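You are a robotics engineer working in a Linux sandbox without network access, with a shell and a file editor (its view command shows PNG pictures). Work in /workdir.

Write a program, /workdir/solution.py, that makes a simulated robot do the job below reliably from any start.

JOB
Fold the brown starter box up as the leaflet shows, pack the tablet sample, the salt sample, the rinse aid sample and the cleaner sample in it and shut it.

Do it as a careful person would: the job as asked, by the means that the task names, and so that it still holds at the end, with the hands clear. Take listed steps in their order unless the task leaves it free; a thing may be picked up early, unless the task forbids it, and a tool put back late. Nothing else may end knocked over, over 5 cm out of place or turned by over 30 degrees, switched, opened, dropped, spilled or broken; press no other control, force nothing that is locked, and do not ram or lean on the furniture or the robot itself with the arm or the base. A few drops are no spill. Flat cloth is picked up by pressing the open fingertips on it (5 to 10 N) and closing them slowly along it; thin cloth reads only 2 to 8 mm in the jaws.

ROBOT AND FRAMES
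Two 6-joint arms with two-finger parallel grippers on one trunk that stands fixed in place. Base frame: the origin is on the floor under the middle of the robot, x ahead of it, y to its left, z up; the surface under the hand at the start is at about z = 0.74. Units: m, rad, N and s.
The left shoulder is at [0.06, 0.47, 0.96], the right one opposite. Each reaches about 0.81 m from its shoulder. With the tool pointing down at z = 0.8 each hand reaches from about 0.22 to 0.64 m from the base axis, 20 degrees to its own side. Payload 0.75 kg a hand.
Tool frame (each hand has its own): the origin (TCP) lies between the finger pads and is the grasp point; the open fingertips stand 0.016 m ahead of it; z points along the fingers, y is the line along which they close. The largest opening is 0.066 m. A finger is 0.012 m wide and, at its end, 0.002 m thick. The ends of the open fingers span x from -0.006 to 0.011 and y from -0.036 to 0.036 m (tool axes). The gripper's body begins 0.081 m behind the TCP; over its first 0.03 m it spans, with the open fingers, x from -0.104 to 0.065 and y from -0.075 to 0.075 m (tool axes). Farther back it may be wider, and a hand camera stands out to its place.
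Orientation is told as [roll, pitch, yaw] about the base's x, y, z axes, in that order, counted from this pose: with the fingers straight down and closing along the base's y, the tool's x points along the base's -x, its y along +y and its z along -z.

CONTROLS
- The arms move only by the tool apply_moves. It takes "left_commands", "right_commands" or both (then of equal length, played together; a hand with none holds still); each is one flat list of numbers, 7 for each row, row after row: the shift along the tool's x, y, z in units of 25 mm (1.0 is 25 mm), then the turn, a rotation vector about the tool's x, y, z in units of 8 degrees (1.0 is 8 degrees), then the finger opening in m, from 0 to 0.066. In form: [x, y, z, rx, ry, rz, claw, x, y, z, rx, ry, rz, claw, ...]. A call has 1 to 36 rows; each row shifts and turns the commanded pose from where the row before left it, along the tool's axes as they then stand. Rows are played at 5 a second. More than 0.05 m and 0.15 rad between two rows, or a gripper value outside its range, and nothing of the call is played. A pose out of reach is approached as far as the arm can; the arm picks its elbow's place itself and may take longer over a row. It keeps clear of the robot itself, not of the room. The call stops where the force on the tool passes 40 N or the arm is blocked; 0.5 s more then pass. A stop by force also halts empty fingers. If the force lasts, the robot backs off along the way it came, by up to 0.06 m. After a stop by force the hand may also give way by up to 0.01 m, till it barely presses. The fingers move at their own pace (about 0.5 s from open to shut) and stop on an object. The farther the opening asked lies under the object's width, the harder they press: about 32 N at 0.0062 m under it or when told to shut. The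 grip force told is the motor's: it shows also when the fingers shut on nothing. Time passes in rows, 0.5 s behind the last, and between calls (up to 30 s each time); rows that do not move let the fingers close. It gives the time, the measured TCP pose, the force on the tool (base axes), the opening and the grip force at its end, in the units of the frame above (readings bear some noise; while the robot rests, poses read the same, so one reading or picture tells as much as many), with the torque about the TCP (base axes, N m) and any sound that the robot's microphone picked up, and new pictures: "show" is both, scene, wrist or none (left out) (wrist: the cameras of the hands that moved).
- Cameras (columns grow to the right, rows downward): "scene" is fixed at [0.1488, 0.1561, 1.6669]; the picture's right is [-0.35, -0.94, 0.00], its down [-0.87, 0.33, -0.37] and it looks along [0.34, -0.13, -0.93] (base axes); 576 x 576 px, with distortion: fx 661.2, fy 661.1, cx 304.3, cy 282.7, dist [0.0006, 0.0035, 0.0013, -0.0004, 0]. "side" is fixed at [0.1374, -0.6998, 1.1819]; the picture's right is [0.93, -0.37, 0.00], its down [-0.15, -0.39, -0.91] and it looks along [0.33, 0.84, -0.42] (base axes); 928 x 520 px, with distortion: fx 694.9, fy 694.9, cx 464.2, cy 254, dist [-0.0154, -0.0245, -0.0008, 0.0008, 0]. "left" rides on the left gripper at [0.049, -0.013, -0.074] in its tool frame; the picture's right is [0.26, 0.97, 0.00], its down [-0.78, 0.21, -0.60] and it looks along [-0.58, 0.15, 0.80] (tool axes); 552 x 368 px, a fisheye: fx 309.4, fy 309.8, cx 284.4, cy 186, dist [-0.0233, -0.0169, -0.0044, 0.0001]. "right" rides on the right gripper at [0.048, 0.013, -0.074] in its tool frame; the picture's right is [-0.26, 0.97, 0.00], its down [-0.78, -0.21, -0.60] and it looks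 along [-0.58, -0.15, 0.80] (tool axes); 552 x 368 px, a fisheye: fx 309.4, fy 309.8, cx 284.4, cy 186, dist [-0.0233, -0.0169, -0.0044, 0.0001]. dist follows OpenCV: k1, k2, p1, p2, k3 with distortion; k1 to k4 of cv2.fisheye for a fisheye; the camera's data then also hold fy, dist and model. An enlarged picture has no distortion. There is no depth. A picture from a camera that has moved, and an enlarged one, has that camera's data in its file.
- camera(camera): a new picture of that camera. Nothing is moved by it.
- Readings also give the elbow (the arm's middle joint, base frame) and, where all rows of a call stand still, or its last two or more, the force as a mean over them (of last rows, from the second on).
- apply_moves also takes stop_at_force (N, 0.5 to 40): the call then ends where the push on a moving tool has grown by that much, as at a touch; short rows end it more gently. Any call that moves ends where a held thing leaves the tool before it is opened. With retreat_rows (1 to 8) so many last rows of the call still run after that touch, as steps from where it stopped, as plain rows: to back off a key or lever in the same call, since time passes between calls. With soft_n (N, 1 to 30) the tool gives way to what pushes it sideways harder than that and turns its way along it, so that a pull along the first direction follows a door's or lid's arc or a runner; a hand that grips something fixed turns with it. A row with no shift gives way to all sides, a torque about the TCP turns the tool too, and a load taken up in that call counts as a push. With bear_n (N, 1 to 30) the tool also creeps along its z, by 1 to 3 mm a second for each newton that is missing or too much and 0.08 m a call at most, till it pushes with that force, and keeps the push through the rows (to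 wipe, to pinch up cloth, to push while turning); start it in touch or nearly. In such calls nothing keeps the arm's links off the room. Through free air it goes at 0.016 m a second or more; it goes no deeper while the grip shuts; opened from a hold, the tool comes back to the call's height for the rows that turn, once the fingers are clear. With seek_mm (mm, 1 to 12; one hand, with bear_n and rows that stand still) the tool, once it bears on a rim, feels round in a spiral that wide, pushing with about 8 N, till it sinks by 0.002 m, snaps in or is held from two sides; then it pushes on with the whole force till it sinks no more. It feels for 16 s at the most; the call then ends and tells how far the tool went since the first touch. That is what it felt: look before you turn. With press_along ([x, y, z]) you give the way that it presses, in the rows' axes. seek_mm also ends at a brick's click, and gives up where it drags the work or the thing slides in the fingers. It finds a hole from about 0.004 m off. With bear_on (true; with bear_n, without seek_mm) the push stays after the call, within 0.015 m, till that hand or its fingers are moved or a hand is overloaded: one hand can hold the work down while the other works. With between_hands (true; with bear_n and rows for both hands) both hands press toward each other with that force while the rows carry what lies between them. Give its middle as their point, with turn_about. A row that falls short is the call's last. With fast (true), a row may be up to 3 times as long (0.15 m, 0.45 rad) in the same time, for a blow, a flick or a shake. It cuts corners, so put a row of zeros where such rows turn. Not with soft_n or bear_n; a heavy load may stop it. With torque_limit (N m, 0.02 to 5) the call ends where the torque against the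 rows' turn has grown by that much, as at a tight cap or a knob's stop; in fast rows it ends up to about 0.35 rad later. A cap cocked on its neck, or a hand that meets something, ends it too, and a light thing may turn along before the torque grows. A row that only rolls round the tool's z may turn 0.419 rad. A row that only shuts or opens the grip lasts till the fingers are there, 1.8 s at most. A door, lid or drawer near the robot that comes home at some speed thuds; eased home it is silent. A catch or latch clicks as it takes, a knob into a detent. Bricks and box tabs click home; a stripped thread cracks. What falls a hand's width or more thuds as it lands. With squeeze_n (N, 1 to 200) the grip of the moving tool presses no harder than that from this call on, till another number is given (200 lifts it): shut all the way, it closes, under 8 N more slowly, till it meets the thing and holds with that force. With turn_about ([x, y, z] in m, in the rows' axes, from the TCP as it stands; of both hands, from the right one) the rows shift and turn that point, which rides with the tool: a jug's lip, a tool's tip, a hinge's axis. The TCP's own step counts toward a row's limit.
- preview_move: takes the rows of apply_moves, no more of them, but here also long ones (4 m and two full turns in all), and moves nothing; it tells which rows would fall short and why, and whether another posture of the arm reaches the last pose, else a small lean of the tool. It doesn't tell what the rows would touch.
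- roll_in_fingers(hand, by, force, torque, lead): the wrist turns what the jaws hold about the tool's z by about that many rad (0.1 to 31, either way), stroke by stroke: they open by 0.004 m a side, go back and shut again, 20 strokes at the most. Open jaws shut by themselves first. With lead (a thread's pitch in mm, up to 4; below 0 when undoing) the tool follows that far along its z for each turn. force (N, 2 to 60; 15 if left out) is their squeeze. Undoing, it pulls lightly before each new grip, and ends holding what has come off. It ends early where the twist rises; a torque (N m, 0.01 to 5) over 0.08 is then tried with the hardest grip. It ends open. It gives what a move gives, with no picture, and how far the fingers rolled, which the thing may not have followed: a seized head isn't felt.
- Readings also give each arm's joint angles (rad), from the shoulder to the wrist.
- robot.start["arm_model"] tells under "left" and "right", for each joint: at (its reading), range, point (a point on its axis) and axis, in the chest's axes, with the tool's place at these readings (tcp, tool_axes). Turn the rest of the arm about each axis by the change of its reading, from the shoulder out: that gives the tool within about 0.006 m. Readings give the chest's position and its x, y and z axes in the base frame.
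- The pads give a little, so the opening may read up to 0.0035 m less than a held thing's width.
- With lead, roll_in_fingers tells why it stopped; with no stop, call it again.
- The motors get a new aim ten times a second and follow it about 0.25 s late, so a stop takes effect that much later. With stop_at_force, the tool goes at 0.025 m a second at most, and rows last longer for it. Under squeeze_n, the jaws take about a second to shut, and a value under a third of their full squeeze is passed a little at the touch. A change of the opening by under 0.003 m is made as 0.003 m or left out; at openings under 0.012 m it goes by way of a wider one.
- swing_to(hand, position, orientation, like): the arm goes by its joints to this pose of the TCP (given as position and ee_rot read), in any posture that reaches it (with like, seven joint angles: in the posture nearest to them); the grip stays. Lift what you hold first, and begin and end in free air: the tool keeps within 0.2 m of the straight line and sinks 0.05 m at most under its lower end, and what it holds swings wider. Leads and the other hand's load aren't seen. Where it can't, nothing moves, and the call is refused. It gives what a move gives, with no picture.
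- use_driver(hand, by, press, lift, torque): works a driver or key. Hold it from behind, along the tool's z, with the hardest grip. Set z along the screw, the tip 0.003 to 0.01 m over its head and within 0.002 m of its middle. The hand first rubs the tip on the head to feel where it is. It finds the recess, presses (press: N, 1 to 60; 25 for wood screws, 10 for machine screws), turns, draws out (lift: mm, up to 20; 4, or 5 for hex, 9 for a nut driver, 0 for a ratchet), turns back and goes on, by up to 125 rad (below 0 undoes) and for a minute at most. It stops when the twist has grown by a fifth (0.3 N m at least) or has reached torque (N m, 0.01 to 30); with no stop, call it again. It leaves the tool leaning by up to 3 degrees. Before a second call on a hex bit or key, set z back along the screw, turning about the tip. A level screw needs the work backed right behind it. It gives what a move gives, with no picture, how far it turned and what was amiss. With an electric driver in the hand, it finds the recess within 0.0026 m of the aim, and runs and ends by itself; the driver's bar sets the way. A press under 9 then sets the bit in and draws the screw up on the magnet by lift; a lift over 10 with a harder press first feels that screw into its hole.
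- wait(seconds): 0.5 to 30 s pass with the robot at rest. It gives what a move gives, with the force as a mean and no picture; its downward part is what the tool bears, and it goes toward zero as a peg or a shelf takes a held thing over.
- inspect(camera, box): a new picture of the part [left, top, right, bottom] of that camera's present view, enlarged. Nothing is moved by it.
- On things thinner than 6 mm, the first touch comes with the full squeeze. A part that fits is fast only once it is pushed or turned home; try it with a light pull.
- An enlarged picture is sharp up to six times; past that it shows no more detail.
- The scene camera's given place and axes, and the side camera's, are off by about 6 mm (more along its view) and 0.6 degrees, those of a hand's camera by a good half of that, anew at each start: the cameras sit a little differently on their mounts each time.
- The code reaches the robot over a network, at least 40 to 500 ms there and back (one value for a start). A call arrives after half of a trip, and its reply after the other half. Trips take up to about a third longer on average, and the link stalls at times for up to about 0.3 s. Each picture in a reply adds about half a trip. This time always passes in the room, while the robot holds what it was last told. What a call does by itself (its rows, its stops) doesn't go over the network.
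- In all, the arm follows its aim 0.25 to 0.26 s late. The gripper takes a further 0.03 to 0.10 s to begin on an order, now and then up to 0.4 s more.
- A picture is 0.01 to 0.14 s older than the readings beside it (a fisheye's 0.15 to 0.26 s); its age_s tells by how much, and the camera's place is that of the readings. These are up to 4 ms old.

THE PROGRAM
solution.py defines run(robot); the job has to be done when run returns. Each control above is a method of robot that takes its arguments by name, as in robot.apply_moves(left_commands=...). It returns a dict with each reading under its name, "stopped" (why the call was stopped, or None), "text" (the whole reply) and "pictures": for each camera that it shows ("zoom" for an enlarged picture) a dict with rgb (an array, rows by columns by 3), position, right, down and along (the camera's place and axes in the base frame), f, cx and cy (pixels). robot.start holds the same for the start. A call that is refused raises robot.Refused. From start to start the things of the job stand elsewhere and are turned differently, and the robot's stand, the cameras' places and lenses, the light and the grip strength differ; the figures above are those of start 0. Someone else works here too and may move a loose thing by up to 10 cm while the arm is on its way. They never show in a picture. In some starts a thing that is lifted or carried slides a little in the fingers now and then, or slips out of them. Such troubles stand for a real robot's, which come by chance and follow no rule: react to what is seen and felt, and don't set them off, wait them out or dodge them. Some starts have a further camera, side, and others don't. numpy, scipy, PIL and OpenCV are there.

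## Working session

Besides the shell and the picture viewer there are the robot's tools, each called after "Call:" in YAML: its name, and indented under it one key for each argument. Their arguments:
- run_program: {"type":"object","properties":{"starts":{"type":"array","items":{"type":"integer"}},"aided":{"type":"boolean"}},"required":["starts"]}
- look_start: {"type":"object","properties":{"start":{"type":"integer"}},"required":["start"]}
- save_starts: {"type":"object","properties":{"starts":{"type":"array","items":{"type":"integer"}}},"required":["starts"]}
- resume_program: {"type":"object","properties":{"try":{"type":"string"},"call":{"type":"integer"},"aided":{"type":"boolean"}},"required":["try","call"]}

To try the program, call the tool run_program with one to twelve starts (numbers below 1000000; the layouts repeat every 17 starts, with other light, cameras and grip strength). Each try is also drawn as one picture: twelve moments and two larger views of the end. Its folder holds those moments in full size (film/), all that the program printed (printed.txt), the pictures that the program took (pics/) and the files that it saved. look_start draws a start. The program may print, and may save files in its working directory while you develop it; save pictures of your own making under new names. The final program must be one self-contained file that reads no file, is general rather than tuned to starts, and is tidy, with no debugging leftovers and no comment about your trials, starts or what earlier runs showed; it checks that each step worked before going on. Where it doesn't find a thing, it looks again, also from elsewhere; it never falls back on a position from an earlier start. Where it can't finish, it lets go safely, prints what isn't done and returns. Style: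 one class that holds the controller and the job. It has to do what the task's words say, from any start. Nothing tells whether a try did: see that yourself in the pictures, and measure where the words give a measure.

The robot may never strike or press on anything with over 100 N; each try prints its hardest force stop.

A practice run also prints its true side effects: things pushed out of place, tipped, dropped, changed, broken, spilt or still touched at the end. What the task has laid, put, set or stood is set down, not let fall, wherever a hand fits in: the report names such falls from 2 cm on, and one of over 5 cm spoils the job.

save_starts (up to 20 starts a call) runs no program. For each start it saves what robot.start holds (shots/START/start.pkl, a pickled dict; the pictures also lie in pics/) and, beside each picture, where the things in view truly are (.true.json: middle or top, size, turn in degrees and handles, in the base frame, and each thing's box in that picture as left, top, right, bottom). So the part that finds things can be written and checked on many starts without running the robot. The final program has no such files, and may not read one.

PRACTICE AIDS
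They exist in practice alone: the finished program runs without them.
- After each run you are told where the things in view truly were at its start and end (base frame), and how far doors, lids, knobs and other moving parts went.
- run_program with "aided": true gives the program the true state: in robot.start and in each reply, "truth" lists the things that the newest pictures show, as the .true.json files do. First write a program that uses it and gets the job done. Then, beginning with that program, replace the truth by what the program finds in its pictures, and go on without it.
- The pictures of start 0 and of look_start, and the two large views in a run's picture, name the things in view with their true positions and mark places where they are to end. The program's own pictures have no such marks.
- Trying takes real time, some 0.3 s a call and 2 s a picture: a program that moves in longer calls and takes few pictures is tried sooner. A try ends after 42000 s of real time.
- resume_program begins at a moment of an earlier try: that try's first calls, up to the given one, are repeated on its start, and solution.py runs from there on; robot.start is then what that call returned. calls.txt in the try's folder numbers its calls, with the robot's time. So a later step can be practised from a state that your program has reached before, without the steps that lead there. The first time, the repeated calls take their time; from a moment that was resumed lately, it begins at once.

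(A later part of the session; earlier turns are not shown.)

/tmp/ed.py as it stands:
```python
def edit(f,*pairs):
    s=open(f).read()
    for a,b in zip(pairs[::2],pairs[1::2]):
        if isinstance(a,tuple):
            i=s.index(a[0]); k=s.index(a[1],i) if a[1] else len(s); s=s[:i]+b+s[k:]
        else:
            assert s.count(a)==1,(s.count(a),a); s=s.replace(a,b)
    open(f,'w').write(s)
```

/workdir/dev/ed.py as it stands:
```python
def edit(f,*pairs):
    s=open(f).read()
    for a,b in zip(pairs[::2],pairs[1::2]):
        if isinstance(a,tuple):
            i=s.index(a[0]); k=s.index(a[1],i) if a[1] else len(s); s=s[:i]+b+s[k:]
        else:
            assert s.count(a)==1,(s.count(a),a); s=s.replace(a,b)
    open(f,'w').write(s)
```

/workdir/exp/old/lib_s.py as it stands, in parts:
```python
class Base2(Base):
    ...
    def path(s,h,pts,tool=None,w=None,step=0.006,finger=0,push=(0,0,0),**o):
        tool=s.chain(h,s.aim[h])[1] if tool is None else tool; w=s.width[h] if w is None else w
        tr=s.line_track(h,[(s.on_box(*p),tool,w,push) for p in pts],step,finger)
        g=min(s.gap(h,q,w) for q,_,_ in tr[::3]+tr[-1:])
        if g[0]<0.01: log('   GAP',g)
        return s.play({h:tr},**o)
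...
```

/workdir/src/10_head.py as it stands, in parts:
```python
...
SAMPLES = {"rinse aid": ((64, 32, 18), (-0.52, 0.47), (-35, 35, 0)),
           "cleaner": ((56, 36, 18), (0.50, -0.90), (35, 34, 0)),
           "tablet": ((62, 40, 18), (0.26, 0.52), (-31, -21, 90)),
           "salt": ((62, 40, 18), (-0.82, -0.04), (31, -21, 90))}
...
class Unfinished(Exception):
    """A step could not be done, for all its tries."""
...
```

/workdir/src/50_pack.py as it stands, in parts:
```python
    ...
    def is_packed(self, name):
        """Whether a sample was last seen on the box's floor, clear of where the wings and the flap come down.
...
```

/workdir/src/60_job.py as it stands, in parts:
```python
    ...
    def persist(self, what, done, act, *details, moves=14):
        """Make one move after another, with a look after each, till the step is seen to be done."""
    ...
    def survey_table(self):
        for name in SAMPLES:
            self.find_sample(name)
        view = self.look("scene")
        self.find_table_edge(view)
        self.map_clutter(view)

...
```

```bash
cd /workdir && python3 - <<'EOF'
import sys
sys.path.insert(0,'dev')
from ed import edit
edit('src/60_job.py', '''        for name in SAMPLES:
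            self.persist(f"packing the {name} sample", lambda: self.is_packed(name), self.pack_sample, name)
''', '''        left_out = []
        for name in SAMPLES:
            try:
                self.persist(f"packing the {name} sample", lambda: self.is_packed(name), self.pack_sample, name)
            except Unfinished as step:
                left_out.append(str(step))
        if left_out:
            raise Unfinished(" and ".join(left_out))
''')
EOF
cat src/40_fold.py
```

```text
    # ------------------------------------------------------------------ folding

    def near(self):
        """The sign of the box's x on the side toward the robot."""
        return 1 if np.cos(self.yaw()) < 0 else -1

    def front_hand(self):
        return "left" if self.near() > 0 else "right"

    def lid_hand(self):
        return OTHER[self.front_hand()]

    def angle(self, name):
        return self.estimate[SLOTS[name]][0] / DEG

    def expect(self, angles):
        """Set some panels of the model to the angles (degrees) that a move should leave; the next look corrects them."""
        for name, angle in angles.items():
            self.estimate[SLOTS[name]] = angle * DEG

    def crease(self, name, along):
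        """A point on a panel's crease, with the level direction from the panel toward it."""
        _, pivot, axis, _, _ = PANELS[name]
        spot = np.where(np.array(axis) == 0, pivot, along)
        return self.on_box(*spot, CARD / 2), about_z(self.yaw()) @ np.array([-axis[1], axis[0], 0.0]) * -1

    def drag(self, goal, spots):
        """Slide the box to a place (x, y, yaw) with one shut fingertip of each hand."""
        start = self.estimate[SLOTS["box"]].copy()
        change = np.r_[goal[:2] - start[:2], wrap(goal[2] - start[2])]
        press, tools, poses = -UP * 5.0, {}, {hand: [(self.aim[hand], 0.0)] for hand in HANDS}

        def at(share, spot):
            x, y, yaw = start + change * share
            return np.array([x, y, TABLE]) + about_z(yaw) @ np.array([*spot, CARD + 0.5]) * MM

        for hand, spot in spots.items():
            options, card, arm = [], self.obstacles(), self.arm_points(OTHER[hand], poses[OTHER[hand]][:1])
            for tilt in range(5, 46, 5):
                for roll in range(-90, 91, 45):
                    tool = attitude(self.bearing(hand, at(0.5, spot)), tilt, roll)
                    lacks = self.crowding(hand, self.posture(hand, at(0, spot), tool), 0.0, card, arm)
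                    options.append((abs(tilt - 15) / 10 + abs(roll) / 45 + 2 * lacks.sum(), 0,
                                    [(at(share, spot), tool, 0.0, FREE) for share in (0, 1)]))
            _, stops, poses[hand] = self.choose(hand, options)
            point, tools[hand], _, _ = stops[0]
            self.come_down(hand, (point + UP * 0.008, tools[hand], 0.0, FREE))
            self.settle(hand, 1.5 * MM)
            self.play({hand: self.line_track(hand, [(point + UP * 0.002, tools[hand], 0.0, FREE),
                                                    (point, tools[hand], 0.0, press)], 0.003)})
        # The arms give by some millimetres before the card follows.
        offset = {hand: (self.tip(hand) - at(0, spot)) * [1, 1, 0] + unit(at(1, spot) - at(0, spot))
                  * min(0.008, np.linalg.norm(at(1, spot) - at(0, spot))) for hand, spot in spots.items()}
        count = 2 + int(max(np.linalg.norm(at(1, spot) - at(0, spot)) for spot in spots.values()) / 0.005)
        self.play({hand: [(self.posture(hand, at(share, spot) + offset[hand], tools[hand]), 0.0, press)
                          for share in np.linspace(0, 1, count)[1:]] for hand, spot in spots.items()})
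        for _ in range(3):
            miss = {hand: (at(1, spot) + offset[hand] - self.tip(hand)) * [1, 1, 0] for hand, spot in spots.items()}
            if max(np.linalg.norm(value) for value in miss.values()) < 0.003:
                break
            self.play({hand: self.line_track(hand, [(self.tip(hand, 0, self.aim[hand]) + miss[hand], tools[hand], 0.0,
                                                     press)], 0.003) for hand in spots})
        self.play({hand: self.line_track(hand, [(self.tip(hand), tools[hand], 0.0, press)], 0.004) for hand in spots})
        self.estimate[SLOTS["box"]] = start + change
        for hand in spots:
            self.withdraw(hand)

    def prying_stops(self, hand, hinge, edge, top):
        """The attitudes in which one fingertip can stand on the table at a flat edge and rise with it about a hinge."""
        inward, length, options = unit((hinge - edge) * [1, 1, 0]), np.linalg.norm((hinge - edge)[:2]), []
        for flip in (1, -1):
            for tilt in (22, 16, 10):
                for lean in range(-40, 41, 4):
                    tool = straddling(inward, tilt, lean, flip)
                    foot = np.r_[hinge[:2], TABLE + abs(tool[2] @ [4.8, 0, 0.4]) * MM]
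                    options.append((abs(tilt - 16) / 3 + abs(lean) / 12, -flip,
                                    [(foot + self.swept(inward, angle)[0] * length, tool, 0.05, FREE)
                                     for angle in (0, 1, 2, *np.arange(4, top + 1, 2))]))
        return self.rate(hand, options, self.obstacles(self.carried("front")))

    def pry(self, hand, hinge, edge, spots, top, force):
        """Break a crease of the flat card: butt an edge far from it against a fingertip, and lift that by friction."""
        other, inward = OTHER[hand], unit((hinge - edge) * [1, 1, 0])
        _, finger, stops, poses = self.prying_stops(hand, hinge, edge, top)
        start, tool, width, _ = stops[0]
        poses += [(q + 2 * force * self.tip_jacobian(hand, q).T @ inward / STIFFNESS, width) for q, _ in poses]
        shove = unit((self.hold_down(other, spots, poses, 12, (0.0,)) - start) * [1, 1, 0])
        self.come_down(hand, (start - inward * 0.005 + UP * 0.008, tool, width, FREE), finger)
        self.settle(hand)
        held, press = self.aim[other], self.push[other]

        def both(rows):
            """Each row: the fingertip's place, and its push ahead and up. The holding hand pushes against it."""
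            self.play({hand: [(self.posture(hand, point, tool, finger, width), width, shove * ahead + UP * up)
                              for point, ahead, up in rows],
                       other: [(held, 0.0, press - shove * ahead * 0.65) for _, ahead, _ in rows]})

        rows = [(start - inward * 0.004 + UP * height, 0, up) for height, up in ((0.004, 0), (0.001, 0), (0, -2), (0, -5))]
        rows += [(start, force * share, -5) for share in (0.2, 0.4, 0.6, 0.8, 1, 1, 1, 1, 1)]
        both(rows)
        both([(start, force, up) for up in (-4, -3, -2, -1, 0)])
        arc = [(point, force, force * (0.25 - (point - hinge)[2] / ((hinge - point) @ inward))) for point, _, _, _ in stops[1:]]
        both(arc)
        self.reply = self.robot.wait(seconds=2)
        self.note_step()
        both(arc[::-2][:-3] + [(arc[5][0], force * share, 0) for share in (0.7, 0.4, 0.1, 0)])
        self.withdraw(hand, -inward * 0.012)
        self.withdraw(other)

    def tilt_box(self, name, along, walls, top):
        """Break a flat panel's crease: hold the panel down, take a side wall in the jaws and tilt the box about that crease."""
        hand, plans = self.front_hand(), []
        hinge, inward = self.crease(name, along)
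        for wall in walls:
            grip = self.on_panel(wall, 114 if wall.endswith("+") else -114, -15 if name.startswith("side") else 15)
            options = []
            for flip in (1, -1):
                for lean in range(-44, 45, 4):
                    tool = straddling(self.crease(wall, 0)[1], 90 - self.angle(wall), lean, flip)
                    stops = []
                    for angle in np.linspace(0, top, 13):
                        swing = turn(np.cross(inward, UP) * angle * DEG)
                        stops.append((hinge + swing @ (grip - hinge) + UP * angle / top * 0.004, swing @ tool, 0.0, FREE))
                    options.append((abs(lean) / 12, 0, stops))
            plans.append((*self.rate(hand, options, self.obstacles([wall])), wall))
        _, _, stops, poses, wall = min(plans, key=lambda plan: plan[0])
        spot = self.in_box(hinge - inward * 0.008)[:2]
        self.hold_down(OTHER[hand], [(0, spot)], poses, 12, (0.0,))
        point, tool, _, _ = stops[0]
        self.come_down(hand, (point - tool[:, 2] * 0.035, tool, 0.036, FREE))
        self.settle(hand)
        self.glide(hand, point)
        self.set_width(hand, 0.0, squeeze_n=200)
        self.doubtful = [wall, name]
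        self.trace(hand, stops[2::2], most=1.0)
        self.reply = self.robot.wait(seconds=2)
        self.note_step()
        self.play({hand: self.line_track(hand, stops[-2:4:-1])})
        self.withdraw(OTHER[hand])
        self.play({hand: self.line_track(hand, stops[4::-1])})
        self.set_width(hand, 0.03)
        self.expect({name: 0.6 * (top - 14)})
        self.withdraw(hand, -tool[:, 2] * 0.035)

    @staticmethod
    def swept(inward, angle):
        """Along a panel that is folded by an angle, and the way that it moves on."""
        c, s = np.cos(angle * DEG), np.sin(angle * DEG)
        return UP * s - inward * c, UP * c + inward * s

    def lifting_stops(self, hinge, inward, edge, tool, width):
        """Stops at which the flat of the outer finger takes a raised edge along till its panel is steep."""
        reach = edge - hinge
        length, first = np.linalg.norm(reach), np.arctan2(reach[2], -reach @ inward) / DEG
        down = unit(tool[:, 2] - np.cross(inward, UP) * (np.cross(inward, UP) @ tool[:, 2]))
        below = min(0.013, (edge[2] - TABLE - 0.002 - abs(tool[2] @ [0.0048, 0, 0.0004])) / -down[2])
        stops = [(edge + down * below - inward * 0.013, tool, width, FREE)]
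        for angle in (first, *np.arange(first + 12, 65, 18), max(72, first + 5)):
            outward, forward = self.swept(inward, angle)
            bite = np.interp(angle, (20, 60), (4.5, 1.0))
            push = forward * (angle > first) * 1.5 - outward * bite
            stops.append((hinge + outward * length + down * below, tool, width, push))
        return stops

    def fold_over(self, hand, name, along, edge, peak, spots, dwell=8.0, width=0.03):
        """Lift a cracked panel by its edge and press it far over, for it to stand up when it has sprung back."""
        hinge, inward = self.crease(name, along)
        radius, options = np.linalg.norm(edge - hinge) - 0.012, []
        for flip in (1, -1):
            for tilt in (28, 22, 16, 10):
                for lean in range(-40, 41, 4):
                    stops = self.lifting_stops(hinge, inward, edge, straddling(inward, tilt, lean, flip), width)
                    for angle in (*np.arange(95, peak - 5, 22), peak, peak):
                        outward, forward = self.swept(inward, angle)
                        stops.append((hinge + outward * radius - forward * 0.003, straddling(inward, min(tilt, 15), lean, flip),
                                      width, forward * (0.04 + angle / 2000) / radius))
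                    options.append(((28 - tilt) / 3 + abs(lean) / 12, -flip, stops))
        finger, stops, poses = self.choose(hand, options, self.obstacles(self.carried(name)))
        self.hold_down(OTHER[hand], spots, poses)
        self.come_down(hand, stops[0], finger)
        self.settle(hand)
        self.doubtful = [part for part in self.carried(name) if part != "inner"]
        self.glide(hand, *stops[1], 0.003, finger)
        self.trace(hand, stops[2:], finger, 0.004)
        self.reply = self.robot.wait(seconds=dwell)
        self.expect({name: 0.6 * (peak - 12)})
        self.withdraw(hand, UP * 0.025 - inward * 0.02)
        self.withdraw(OTHER[hand])

    def carried(self, name):
        """A panel and all that hang on it."""
        return [name] + [other for child in FOLDS if PANELS[child][0] == name for other in self.carried(child)]

    def on_panel(self, name, x, y):
        shift, axes = self.panel_frames()[name]
        return shift + axes @ [x * MM, y * MM, 0]

    def fold_ear(self, hand, name, spots, peak=135, dwell=4.0):
        """Turn an ear far round into the box. It is pushed low down, lest its side wall give way instead."""
        sign, end = (1 if name.endswith("+") else -1), (-1 if name.startswith("ear") else 1)
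        shift, axes = self.panel_frames()[PANELS[name][0]]
        outward, along = about_z(self.yaw()) @ [sign, 0, 0], about_z(self.yaw()) @ [0, end, 0]
        first, options = self.angle(name), []

        def stop(angle, way, flip, width, force):
            c, s = np.cos(angle * DEG), np.sin(angle * DEG)
            forward = axes @ [0, -end * s, c]
            point = shift + axes @ np.array([sign * 100, end * (68 + 44 * c), 44 * s]) * MM - forward * 0.002
            point[2] = TABLE + np.interp(angle, (first, peak), (19, 10)) * MM
            y = unit(np.cross(way, np.cross(UP, forward))) * flip
            return point, np.stack([np.cross(y, way), y, way], 1), width, forward * force

        for out in (6, 10, 14):
            for lean in (15, 20, 25, 30, 35):
                way = unit(-UP - outward * np.tan(out * DEG) - along * np.tan(lean * DEG))
                for flip in (1, -1):
                    stops = [stop(first - 16, way, flip, 0.04, 0), stop(first, way, flip, 0.025, 0.3)]
                    stops += [stop(angle, way, flip, 0.016, 0.8) for angle in (*np.linspace(first, peak, 7)[1:], peak)]
                    finger = -1 if stops[1][1][:, 1] @ outward < 0 else 1
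                    options.append((abs(out - 10) / 3 + abs(lean - 25) / 5, finger, stops))
        finger, stops, poses = self.choose(hand, options, self.obstacles([name, PANELS[name][0]]))
        self.hold_down(OTHER[hand], spots, poses)
        self.doubtful = self.carried(PANELS[name][0])
        self.come_down(hand, stops[0], finger)
        self.trace(hand, stops[1:], finger, most=3.0)
        self.expect({name: 0.58 * peak})
        self.reply = self.robot.wait(seconds=dwell)
        self.glide(hand, *stops[-4][:2], width=0.02, finger=finger)
        self.withdraw(hand, -stops[-4][1][:, 2] * 0.04)
        self.withdraw(OTHER[hand])

    def hold_wall(self, hand, places, poses):
        """Take a side wall between the jaws and hold it upright, leaning away from the other hand in the given poses."""
        plans, arm = [], self.arm_points(OTHER[hand], poses)
        for name in ("side+", "side-"):
            options = []
            for along in places:
                hinge, inward = self.crease(name, along)
                top = hinge + self.swept(inward, (self.angle(name) + 90) / 2)[0] * 0.045
                points = top - UP * 0.016, hinge + UP * 0.029 - inward * 0.0025
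                for flip in (1, -1):
                    for lean in range(-48, 49, 4):
                        tool = straddling(inward, 0, lean, flip)
                        slant = -tool[1, 2] * SIDE[hand]
                        if slant > 0.3:
                            options.append((abs(slant - 0.55) * 20 + abs(along - places[0]) / 5, 0,
                                            [(point, tool, 0.036, FREE) for point in points]))
            plans.append(self.rate(hand, options, self.obstacles(self.carried(name)), arm))
        (point, tool, width, _), (upright, _, _, _) = min(plans, key=lambda plan: plan[0])[2]
        self.come_down(hand, (point + UP * 0.03, tool, width, FREE))
        self.settle(hand)
        self.glide(hand, point)
        self.set_width(hand, 0.0, squeeze_n=200)
        self.glide(hand, upright, step=0.002)
        self.glide(hand, upright, push=-UP * 9)

    def release_wall(self, hand):
        self.play({hand: [(self.aim[hand], 0.0, FREE), (self.aim[hand], 0.03, FREE), (self.aim[hand], 0.03, FREE)]})
        self.withdraw(hand)

    def is_rolled(self, least):
        return self.angle("top") + self.angle("inner") > least

    def rolling_stops(self):
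        """The inner finger's way over the front wall and down: y, z, tilt, opening, and its push ahead and up."""
        inward = self.crease("front", 0)[1]
        if self.is_rolled(70):
            # A rolled wall that has sprung back is first righted by the outer finger.
            first = min(self.angle("front"), 84)
            way = [(-29.5 - radius * np.cos(angle * DEG), 42 + max(5, radius * np.sin(angle * DEG)), 45, 60, 0, 0)
                   for radius, angle in zip((50, 38, 38, 38), (first - 18, *np.linspace(first - 4, 84, 3)))]
            way += [(-37, 56, 25, 45, 0.5, 0), (-39, 43, 14, 40, 0.5, -2), (-39, 35, 8, 39, 0, -3)]
        else:
            _, y, z = self.in_box(self.on_panel("inner", 0, -165.5))
            way = [(min(y - 20, -112), min(z - 12, 72), 28, 48, 0, 0), (-98, 74, 28, 48, 1, 0), (-78, 77, 28, 48, 1.5, 0),
                   (-62, 78, 28, 48, 2, 0), (-49, 72, 28, 52, 2, -1), (-41, 62, 25, 56, 1.5, -2),
                   (-38, 51, 20, 58, 0.5, -2.5), (-39, 43, 15, 58, 0.5, -3), (-39, 35, 10, 50, 0, -3)]
        way += [(-39, 27, 3, 39, 0, -3), (-40, 19, -5, 37, 0, -2), (-42, 13, -12, 37, 0, -1)]
        options = [(abs(lean) / 12, flip,
                    [(self.on_box(0, y, z), straddling(inward, tilt, lean, flip), width * MM, inward * on + UP * up)
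                     for y, z, tilt, width, on, up in way]) for flip in (1, -1) for lean in range(-18, 19, 6)]
        return self.choose(self.front_hand(), options, self.obstacles(self.carried("front")))

    def roll_front(self):
        """Roll the wall top and the inner wall over the ears, squeeze the tabs over their slots and press them home.

        A side wall is held upright: it stops the front wall from leaning in and swinging the ears into the way."""
        hand, inward = self.front_hand(), self.crease("front", 0)[1]
        finger, stops, poses = self.rolling_stops()
        self.hold_wall(OTHER[hand], (15, 25), poses)
        self.doubtful = ["side+", "side-", "rear+", "rear-", "front", "top", "inner", "ear+", "ear-"]
        self.come_down(hand, stops[0], finger)
        self.play({hand: [(self.aim[hand], stops[0][2], FREE)]}, squeeze_n=200)
        self.trace(hand, stops[1:], finger)

        def clamp(tilt, order):
            tool = turn(np.cross(inward, UP) * (tilt + 12) * DEG) @ stops[-1][1]
            point = self.on_box(0, -73, 47) + straddling(inward, tilt, 0, 1)[:, 2] * 0.032
            goal = self.posture(hand, point, tool, -finger, max(order, 0.011))
            self.play({hand: [(q, order, FREE) for q in np.linspace(self.aim[hand], goal, 4)[[1, 2, 3, 3, 3]]]})
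            return tool

        # The squeeze takes the tabs over their slots; tilting the shut jaws then drags the inner wall down.
        upright = [clamp(*setting) for setting in ((-12, 0.03), (-6, 0.025), (1, 0), (1, 0))][-1]
        wall = self.tip(hand) * [1, 1, 0] + UP * TABLE - inward * 0.001
        for tilt in (-6, -12, -16, -20):
            if self.clicks < 2:
                clamp(tilt, 0)
                self.note_clamp(hand, tilt)
        self.set_width(hand, 0.03)
        self.play({hand: self.line_track(hand, [(wall + UP * height, upright, 0.03, FREE) for height in (0.025, 0.06)])})
        if self.clicks < 2:
            self.set_width(hand, 0.0)
            self.settle(hand)
            self.glide(hand, wall + UP * 0.05, step=0.003)
            for force in (6, 12, 18, 24):
                if self.clicks < 2:
                    self.play({hand: [(self.aim[hand], 0.0, -UP * force)] * 3})
        if self.clicks >= 2:
            self.doubtful = ["side+", "side-", "rear+", "rear-"]
        self.expect({"side+": 89, "side-": 89, "ear+": 90, "ear-": 90, "front": 90, "top": 80, "inner": 99})
        self.withdraw(hand)
        self.release_wall(OTHER[hand])

    def note_clamp(self, hand, tilt):
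        pass

    # ------------------------------------------------------------------ the lid

    def raise_back(self, top):
        """Lift the lid by a wing, which turns between the pads, till the back wall's crease has given way."""
        hand, options, kept = self.lid_hand(), [], self.estimate.copy()
        for name, sign in (("wing+", 1), ("wing-", -1)):
            path, self.estimate = [], kept.copy()
            for angle in np.linspace(self.angle("back"), top, 8):
                self.expect({"back": angle, "lid": 0.2 * angle})
                axes = self.panel_frames()[name][1]
                path.append((self.on_panel(name, sign * 103, 170), axes[:, 0] * -sign, axes[:, 1], axes[:, 2], angle))
            for flip in (1, -1):
                for slip in (0.8, 0.9, 1.0):
                    stops = []
                    for point, root, along, normal, angle in path:
                        lean = (10 + slip * angle) * DEG
                        way = root * np.cos(lean) - along * np.sin(lean)
                        stops.append((point, np.stack([np.cross(normal * flip, way), normal * flip, way], 1), 0.0, along * 1.0))
                    options += [(abs(slip - 0.8) * 10, 0, stops), (abs(slip - 0.8) * 10 + 30, 0, stops[:-1])]
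        self.estimate = kept
        _, stops, poses = self.choose(hand, options)
        # The full tray is held down by a light press on a sample, as near to where it is lifted as there is room.
        height, lifted = min(size[2] for _, size in self.samples.values()), self.in_box(stops[-1][0])
        spots = [self.in_box(np.r_[place[:2], TABLE] + about_z(place[2])[:, 0] * shift)[:2]
                 for place, size in self.samples.values() for shift in (-0.014, 0, 0.014) if size[2] == height]
        spots = [((lifted[1] - y) / 8 + abs(lifted[0] - x) / 20, (x, y)) for x, y in spots]
        self.expect({"back": top, "lid": 0.3 * top})
        try:
            self.hold_down(OTHER[hand], spots, poses, 10, (0.012,), CARD + height)
        finally:
            self.estimate = kept
        self.doubtful = ["back", "lid"]
        point, tool, _, _ = stops[0]
        self.come_down(hand, (point - tool[:, 2] * 0.03, tool, 0.04, FREE))
        self.settle(hand)
        self.glide(hand, point)
        self.set_width(hand, 0.0, squeeze_n=8)
        self.trace(hand, stops[1:], most=2.0)
        self.reply = self.robot.wait(seconds=4)
        self.trace(hand, [(point, tool, width, FREE) for point, tool, width, _ in stops[-2:-4:-1]], most=1.0)
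        self.set_width(hand, 0.04)
        self.withdraw(hand, -stops[-3][1][:, 2] * 0.04)
        self.expect({"back": 0.4 * top, "lid": 4})
        self.withdraw(OTHER[hand])

    def on_lid(self, angle, radius, height):
        """A point (mm) beside the lid, when the back wall is upright and the lid folded by an angle; and the way it shuts."""
        hinge, inward = self.crease("back", 0)
        outward, forward = self.swept(inward, 90 + angle)
        return hinge + UP * 0.045 + (outward * radius - forward * height) * MM, forward

    def lowering_stops(self):
        """One finger pushes the back wall up and the lid far over; the other finger ends behind the back wall."""
        hinge, inward = self.crease("back", 0)
        reach = self.on_panel("lid", 0, 249.5) - hinge
        first = np.arctan2(reach[2], -reach @ inward) / DEG
        options = []
        for flip in (1, -1):
            for lean in range(-24, 25, 6):
                tool = straddling(inward, 48, lean, flip)
                ramp = (inward * np.sin(20 * DEG) - UP * np.cos(20 * DEG)) * 0.028 - inward * 0.003
                stops = [(hinge + reach + ramp - inward * back, tool, 0.02, FREE) for back in (0.025, 0.005)]
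                for angle in np.linspace(first, 66, 4)[1:]:
                    outward, forward = self.swept(inward, angle)
                    stops.append((hinge + outward * 0.177 + ramp, tool, 0.02, forward * 0.4 - outward * 0.5))
                outward, forward = self.swept(inward, 82)
                stops.append((hinge + outward * 0.14 - forward * 0.003, tool, 0.03, forward * 0.5))
                for angle, radius in ((10, 82), (22, 64), (35, 54), (47, 48), (57, 48), (64, 48), (64, 48)):
                    point, forward = self.on_lid(angle, radius, 2.5)
                    stops.append((point, straddling(inward, 44, lean, flip), 0.057, forward * 70 / radius))
                options.append((abs(lean) / 8, flip, stops))
        return self.choose(self.lid_hand(), options)

    def tucking_stops(self, arm):
        """From the top of the front wall round the flap; then one finger on the lid and one bending the flap in.

        It is the finger's back that rests on the narrow wall: its tip could dig in."""
        inward = self.crease("front", 0)[1]
        round_flap = [(-60, 48, 55, 0), (-65, 53, 55, 0), (-100, 62, 50, 0), (-95, 125, 35, 0), (-40, 150, 15, 40)]
        tuck = [(48, 25, 66, 0), (62, 25, 66, 0), (67, 25, 66, 0), (67, 32, 50, 0.6), (67, 40, 38, 1.4), (72, 40, 38, 1.4),
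                (77.5, 40, 38, 1.4), (78.5, 28, 46, 0), (80, 15, 60, 0), (85, 12, 62, 0), (90, 10, 62, 0)]
        options = []
        for flip in (1, -1):
            for lean in range(-24, 25, 6):
                stops = [(self.on_box(0, y, z), straddling(inward, tilt, lean, flip), width * MM, FREE)
                         for y, z, tilt, width in round_flap]
                for angle, tilt, width, squeeze in tuck:
                    point, forward = self.on_lid(angle, 98, 2)
                    stops.append((point, straddling(inward, tilt - 90 + max(angle, 67), lean, flip), width * MM,
                                  forward * 0.6 * (angle > 62) + inward * squeeze))
                options.append((abs(lean) / 6, flip, stops))
        return self.choose(self.front_hand(), options, self.clutter, arm)

    def shut_lid(self):
        """Fold the lid down, tuck the springy flap in behind the front wall, and press the lid home."""
        front, rear, inward = self.front_hand(), self.lid_hand(), self.crease("front", 0)[1]
        pusher, lowering, poses = self.lowering_stops()
        finger, stops, _ = self.tucking_stops(self.arm_points(rear, poses[-1:]))
        point, tool, _, _ = stops[0]
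        self.come_down(front, (point + UP * 0.008, tool, 0.0, FREE))
        self.settle(front)
        self.play({front: self.line_track(front, [(point + UP * 0.001, tool, 0.0, FREE), (point, tool, 0.0, -UP * 2),
                                                  (point, tool, 0.0, -UP * 5)], 0.003)})
        self.doubtful = ["back", "lid"]
        self.come_down(rear, lowering[0], pusher)
        self.trace(rear, lowering[1:], pusher, most=2.0)
        self.play({front: self.line_track(front, stops[:2], 0.002, finger)})
        self.note_step()
        self.play({front: self.line_track(front, stops[2:6], 0.012, finger)})
        self.settle(front)
        self.note_step()
        self.note_lid()
        self.trace(front, stops[6:], finger, 0.004, most=2.5)
        self.expect({"back": 88, "lid": 92, "flap": 86, "rear+": 89, "rear-": 89, "wing+": 92, "wing-": 92})
        self.reply = self.robot.wait(seconds=8)
        self.withdraw(rear, UP * 0.01 + inward * 0.015)
        self.withdraw(front)

    def press_lid(self):
        """Press down a lid whose flap is in, but perhaps not all the way."""
        self.expect({"back": 88, "lid": 92})
        self.doubtful = ["back", "lid"]
        self.hold_down(self.front_hand(), [(0, (0, -40))], [(self.aim[self.lid_hand()], OPEN)], 6, height=49)
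        self.reply = self.robot.wait(seconds=5)
        self.withdraw(self.front_hand())

    def note_step(self):
        pass

    def note_lid(self):
        pass
```

```bash
cd /workdir && sed -n 1,270p src/30_vision.py
```

```text
    # ------------------------------------------------------------------ cameras

    @staticmethod
    def given_camera(picture):
        left, _, right = np.linalg.svd(np.stack([picture["right"], picture["down"], picture["along"]], 1))
        return np.array(picture["position"], float), left @ right

    @staticmethod
    def lens(picture, points):
        """Pixels of points given in the camera's axes."""
        x, y, z = points[..., 0], points[..., 1], points[..., 2]
        if picture.get("model") == "fisheye":
            radius = np.hypot(x, y) + 1e-12
            angle = np.minimum(np.arctan2(radius, z), 1.4)
            scale = angle * np.polyval(np.r_[picture["dist"][::-1], 1], angle ** 2) / radius
            a, b = x * scale, y * scale
        else:
            a, b = x / z, y / z
            if picture.get("model") == "radial":
                k1, k2, p1, p2, k3 = picture["dist"]
                r2 = a * a + b * b
                scale = 1 + r2 * (k1 + r2 * (k2 + r2 * k3))
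                a, b = (a * scale + 2 * p1 * a * b + p2 * (r2 + 2 * a * a),
                        b * scale + p1 * (r2 + 2 * b * b) + 2 * p2 * a * b)
        return np.stack([picture["cx"] + picture["f"] * a, picture["cy"] + picture.get("fy", picture["f"]) * b], -1)

    def wrist_mount(self, hand, estimate):
        place, axes = self.mount[hand]
        values = estimate[SLOTS[hand]]
        return place + values[6:9], turn(values[9:12]) @ axes

    def camera_pose(self, view, estimate=None):
        estimate = self.estimate if estimate is None else estimate
        name = view["camera"]
        values = estimate[SLOTS[name]]
        if name == "scene":
            place, axes = self.given_camera(self.scene_camera)
            return place + values[:3], turn(values[3:]) @ axes
        tcp, tool, _, _ = self.chain(name, view["joints"][name] + values[:6])
        place, axes = self.wrist_mount(name, estimate)
        return tcp + tool @ place, tool @ axes

    def project(self, view, points, estimate=None):
        place, axes = self.camera_pose(view, estimate)
        return self.lens(view, (points - place) @ axes)

    def as_view(self, camera, picture):
        """A picture together with the arms' readings, and the maps that edges are sought in."""
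        view = dict(picture, camera=camera)
        view["joints"] = {hand: self.read_joints(hand) for hand in HANDS}
        view["widths"] = {hand: self.reply[hand + "_width"] for hand in HANDS}
        colour = cv2.GaussianBlur(np.asarray(picture["rgb"], np.float32), (0, 0), 0.7)
        view["brown"] = (colour[..., 0] - colour[..., 2]) / (colour.sum(-1) + 60)
        view["light"] = np.log(colour.mean(-1) + 12)
        lines = cv2.morphologyEx(view["light"], cv2.MORPH_BLACKHAT, np.ones((7, 7), np.uint8))
        view["dark"] = cv2.GaussianBlur(lines, (0, 0), 1)
        return view

    def look(self, camera, point=None, size=None):
        """A new view; of the scene camera, with a point, enlarged to the square of that size around it."""
        if point is None:
            return self.as_view(camera, self.robot.camera(camera=camera)["pictures"][camera])
        whole = dict(self.scene_camera, camera="scene")
        height, width = whole["rgb"].shape[:2]
        u, v = self.project(whole, np.asarray(point))
        half = min(size / 2 * whole["f"] / np.linalg.norm(point - whole["position"]), min(width, height) / 2)
        u, v = np.clip(u, half, width - half), np.clip(v, half, height - half)
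        box = [int(u - half), int(v - half), int(u + half), int(v + half)]
        return self.as_view("scene", self.robot.inspect(camera="scene", box=box)["pictures"]["zoom"])

    @staticmethod
    def sample(image, pixels):
        pixels = pixels.astype(np.float32)
        return cv2.remap(image, pixels[..., 0], pixels[..., 1], cv2.INTER_LINEAR, borderMode=cv2.BORDER_REPLICATE)

    def hidden_by_arms(self, view):
        """The pixels that the robot's own arms may cover."""
        mask = np.zeros(view["brown"].shape, np.uint8)
        place, axes = self.camera_pose(view)
        for hand in HANDS:
            q = view["joints"][hand] + self.estimate[SLOTS[hand]][:6]
            parts = self.arm_parts(hand, q, view["widths"][hand])
            if hand == view["camera"]:
                parts = [piece for finger in parts[:2] for piece in (finger[:8], finger[4:])]
            for part in parts:
                local = (np.vstack([part, ((part[:, None] + part) / 2).reshape(-1, 3)]) - place) @ axes
                local = local[local[:, 2] > 0.004]
                if len(local) > 2:
                    pixels = np.clip(self.lens(view, local), -4000, 4000).astype(np.int32)
                    cv2.fillConvexPoly(mask, cv2.convexHull(pixels), 1)
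        mask = cv2.dilate(mask, np.ones((7, 7), np.uint8))
        mask[:3], mask[-3:], mask[:, :3], mask[:, -3:] = 1, 1, 1, 1
        if view.get("model") == "fisheye":
            v, u = np.indices(mask.shape)
            mask[np.hypot(u - view["cx"], v - view["cy"]) > 0.95 * view["f"]] = 1
        return mask.astype(np.float32)

    # ------------------------------------------------------------------ the box as a model

    @staticmethod
    def card_rims():
        """Points round each panel: its number, the point, the outward direction, and whether the edge is a cut."""
        rows = []
        for owner, (_, _, _, corners, cuts) in enumerate(PANELS.values()):
            corners = np.c_[corners, np.zeros(len(corners))] * MM
            for number, (a, b) in enumerate(zip(corners, np.roll(corners, -1, 0))):
                outward = unit(np.cross(b - a, UP))
                outward *= np.sign(outward @ ((a + b) / 2 - corners.mean(0)))
                count = max(1, int(np.linalg.norm(b - a) / 0.005))
                rows += [(owner, a + (b - a) * (k + 0.5) / count, outward, f"{number:x}" in cuts) for k in range(count)]
        return [np.array(column) for column in zip(*rows)]

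    @staticmethod
    def card_slabs():
        """Each panel as ten planes that bound it."""
        faces = [(0, 0, side, -CARD * MM / 2) for side in (1, -1) * 3]
        return np.array([np.vstack([np.insert(ConvexHull(np.array(corners) * MM).equations, 2, 0, axis=1), faces])[:10]
                         for _, _, _, corners, _ in PANELS.values()])

    def panel_frames(self, estimate=None):
        """For each panel, the shift and the turn that take its flat coordinates into the room."""
        estimate = self.estimate if estimate is None else estimate
        x, y, yaw = estimate[SLOTS["box"]]
        frames = {"base": (np.array([x, y, TABLE + CARD * MM / 2]), about_z(yaw))}
        for name in FOLDS:
            parent, pivot, axis, _, _ = PANELS[name]
            pivot = np.array([*pivot, 0]) * MM
            fold = turn(np.array([*axis, 0]) * estimate[SLOTS[name]][0])
            shift, axes = frames[parent]
            frames[name] = shift + axes @ (pivot - fold @ pivot), axes @ fold
        return frames

    def on_box(self, x, y, z):
        """A point given in mm in the box's axes, z counted from the table."""
        place = self.estimate[SLOTS["box"]]
        return np.array([place[0], place[1], TABLE]) + about_z(place[2]) @ np.array([x, y, z]) * MM

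    def in_box(self, point):
        place = self.estimate[SLOTS["box"]]
        return (point - [place[0], place[1], TABLE]) @ about_z(place[2]) / MM

    def yaw(self):
        return self.estimate[SLOTS["box"]][2]

    def panel_corners(self, estimate=None):
        return [shift + np.array(PANELS[name][3]) * MM @ axes[:, :2].T
                for name, (shift, axes) in self.panel_frames(estimate).items()]

    def stacked_frames(self, estimate):
        return [np.array(column) for column in zip(*self.panel_frames(estimate).values())]

    def cast(self, eye, rays, shifts, axes):
        """For each ray from the eye, the first panel that it meets and how far off that is."""
        normals = np.einsum("pij,pkj->kpi", axes, self.slabs[..., :3])
        heights = np.einsum("kpi,pi->kp", normals, eye - shifts) + self.slabs[..., 3].T
        slopes = normals.astype(np.float32) @ rays.T.astype(np.float32)
        slopes[slopes == 0] = 1e-9
        depths = -heights.astype(np.float32)[..., None] / slopes
        entry, leave = np.where(slopes < 0, depths, 0).max(0), np.where(slopes < 0, np.inf, depths).min(0)
        entry[entry >= leave] = np.inf
        return entry.argmin(0), entry.min(0)

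    def image_normals(self, view, local, along, outward):
        """Of edge points in the camera's axes: pixels, outward normals, and pixels per mm across and along the edge."""
        pixels = self.lens(view, local)
        tangent = (self.lens(view, local + along * 1e-4) - pixels) / 0.1
        normals = unit(tangent)[:, ::-1] * [1, -1]
        across = ((self.lens(view, local + outward * 1e-4) - pixels) * normals).sum(1) / 0.1
        return pixels, normals * np.sign(across)[:, None], np.abs(across), np.linalg.norm(tangent, axis=1)

    def visible_edges(self, view, estimate=None):
        """The rim points that a view should show, each with how it should look there.

        Tells their rows, kinds and weights, their pixels and normals, and how far out along these the edge lies."""
        owner, flat, outward, cut = self.rims
        eye, camera = self.camera_pose(view, estimate)
        shifts, axes = self.stacked_frames(estimate)
        spots = shifts[owner] + np.einsum("nij,nj->ni", axes[owner], flat)
        out, face = np.einsum("nij,nj->ni", axes[owner], outward), axes[owner, :, 2]
        distance, ray, along = np.linalg.norm(spots - eye, axis=1), unit(spots - eye), np.cross(face, out)
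        across = unit(np.cross(ray, along))
        across *= np.where((across * out).sum(1) < 0, -1, 1)[:, None]
        half = np.abs((across * face).sum(1)) * CARD / 2
        beyond = np.vstack([spots + across * (half[:, None] + margin) * MM for margin in (0.15, 2.5)])
        hit, depth = self.cast(eye, unit(beyond - eye), shifts, axes)
        own, gap = np.split(depth, 2) - distance
        local = (spots - eye) @ camera
        pixels, normals, scale, length = self.image_normals(view, local, along @ camera, across @ camera)
        seen = (np.minimum(own, gap) > -0.006) & (local[:, 2] > 0.02) & (self.sample(view["hidden"], pixels[None])[0] == 0)
        mine, theirs = (side * -np.sign((side * ray).sum(1))[:, None] for side in (face, axes[hit[len(owner):], :, 2]))
        backed, bent = np.isfinite(gap), (mine * theirs).sum(1) < 0.82
        seen &= backed | np.isinf(own)
        band = cut & (-(out * ray).sum(1) * CARD * scale > 1.2) & (backed & (gap > 0.006) | (np.abs(outward[:, 0]) > 0.4))
        valley = backed & bent & ~cut & (np.abs(gap) < 0.008) & ((theirs * out).sum(1) < 0)
        rows = [np.flatnonzero(seen & test) for test in (~backed, band | valley, backed & bent & ~band & ~valley)]
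        kinds, rows = np.repeat([OUTLINE, DARK_LINE, SHADING], [len(part) for part in rows]), np.concatenate(rows)
        weights = np.minimum(1, length[rows]) * TRUST[kinds] * np.where((backed & ~cut)[rows], 0.4, 1)
        return rows, kinds, weights, pixels[rows], normals[rows], (half * scale)[rows] * (kinds != DARK_LINE)

    def edge_strength(self, view, kinds, pixels, normals):
        """How much the picture looks like an edge of each kind at rows of pixels; about 1 for a plain one."""
        def at(image, offset):
            return self.sample(view[image], pixels + normals[:, None] * offset)

        return np.choose(kinds[:, None], [(at("brown", -1.5) - at("brown", 1.5)) / 0.06,
                                          (at("dark", 0) - (at("dark", -3) + at("dark", 3)) / 2) / 0.06,
                                          np.abs(at("light", -1.5) - at("light", 1.5)) / 0.2])

    def seek_edges(self, view, kinds, pixels, normals, reach):
        """Along each normal, the strongest edge of its kind within reach; tells where, and whether there is one."""
        steps = np.arange(-reach - 1, reach + 1.1, 0.5)
        line = pixels[:, None] + normals[:, None] * steps[:, None]
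        strength = cv2.GaussianBlur(self.edge_strength(view, kinds, line, normals), (5, 1), 1.0)
        strength[self.sample(view["hidden"], line) > 0] = 0
        peak = np.zeros(strength.shape, bool)
        peak[:, 1:-1] = (strength[:, 1:-1] >= strength[:, :-2]) & (strength[:, 1:-1] > strength[:, 2:])
        best = np.argmax(strength * peak / (1 + (steps / reach) ** 2), 1).clip(1, len(steps) - 2)
        a, b, c = (strength[np.arange(len(best)), best + k] for k in (-1, 0, 1))
        offset = steps[best] + 0.25 * np.clip((a - c) / np.minimum(a + c - 2 * b, -1e-9), -1, 1)
        return pixels + normals * offset[:, None], b > 0.35

    def match_card(self, view, reach, panels):
        """Pair the visible edges of some panels with edges in the picture; if they may be far off, the outline alone."""
        edges = self.visible_edges(view)
        chosen = np.isin(np.array(list(PANELS))[self.rims[0][edges[0]]], panels) & ((edges[1] == OUTLINE) | (reach < 5))
        if not chosen.any():
            return None
        rows, kinds, weights, pixels, normals, offsets = (column[chosen] for column in edges)
        targets, found = self.seek_edges(view, kinds, pixels + normals * offsets[:, None], normals, reach)
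        owner, flat = self.rims[0][rows], self.rims[1][rows]

        def misses(estimate):
            shifts, axes = self.stacked_frames(estimate)
            spots = shifts[owner] + np.einsum("nij,nj->ni", axes[owner], flat)
            return ((self.project(view, spots, estimate) - targets) * normals).sum(1) + offsets

        return dict(misses=misses, found=found, weights=weights, view=view, targets=targets, kinds=kinds, rows=rows)

    def match_fingers(self, view, reach):
        """Pair the outlines of a hand's own fingertips with the picture: this ties its camera to them."""
        hand = view["camera"]
        points, along = [], []
        for side in (-1, 1):
            for a, b in np.array(FINGER_OUTLINE) * MM:
                for share in np.linspace(0.15, 0.9, 6):
                    points.append((a + (b - a) * share + [0, view["widths"][hand] / 2, 0]) * [1, side, 1])
                    along.append(unit(b - a) * [1, side, 1])
        points, along = np.array(points), np.array(along)
        place, axes = self.wrist_mount(hand, self.estimate)
        inside = np.array([1.0, 36.5, 5.0]) * MM * np.c_[np.ones(36), np.sign(points[:, 1]), np.ones(36)]
        pixels, normals, _, _ = self.image_normals(view, (points - place) @ axes, along @ axes, (points - inside) @ axes)
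        shadow = dict(view, brown=view["light"] * -0.17, hidden=view["hidden"] * 0)
        targets, found = self.seek_edges(shadow, np.full(36, OUTLINE), pixels, normals, min(reach, 25))

        def misses(estimate):
            place, axes = self.wrist_mount(hand, estimate)
            return ((self.lens(view, (points - place) @ axes) - targets) * normals).sum(1)

        return dict(misses=misses, found=found, weights=np.full(36, 0.4), view=view, targets=targets)

    def refine(self, views, free, reaches, prior=None, spread=None, panels=tuple(PANELS), fingers=False):
        """Move the free unknowns till the model's edges lie on those in the views; returns the last pairing."""
        index = np.arange(len(SPREAD))
        columns = np.concatenate([index[SLOTS[name]] for name in free])
        prior = self.estimate.copy() if prior is None else prior
        spread = SPREAD if spread is None else spread
        matches = []
        for reach in reaches:
            for view in views:
                view["hidden"] = self.hidden_by_arms(view)
```

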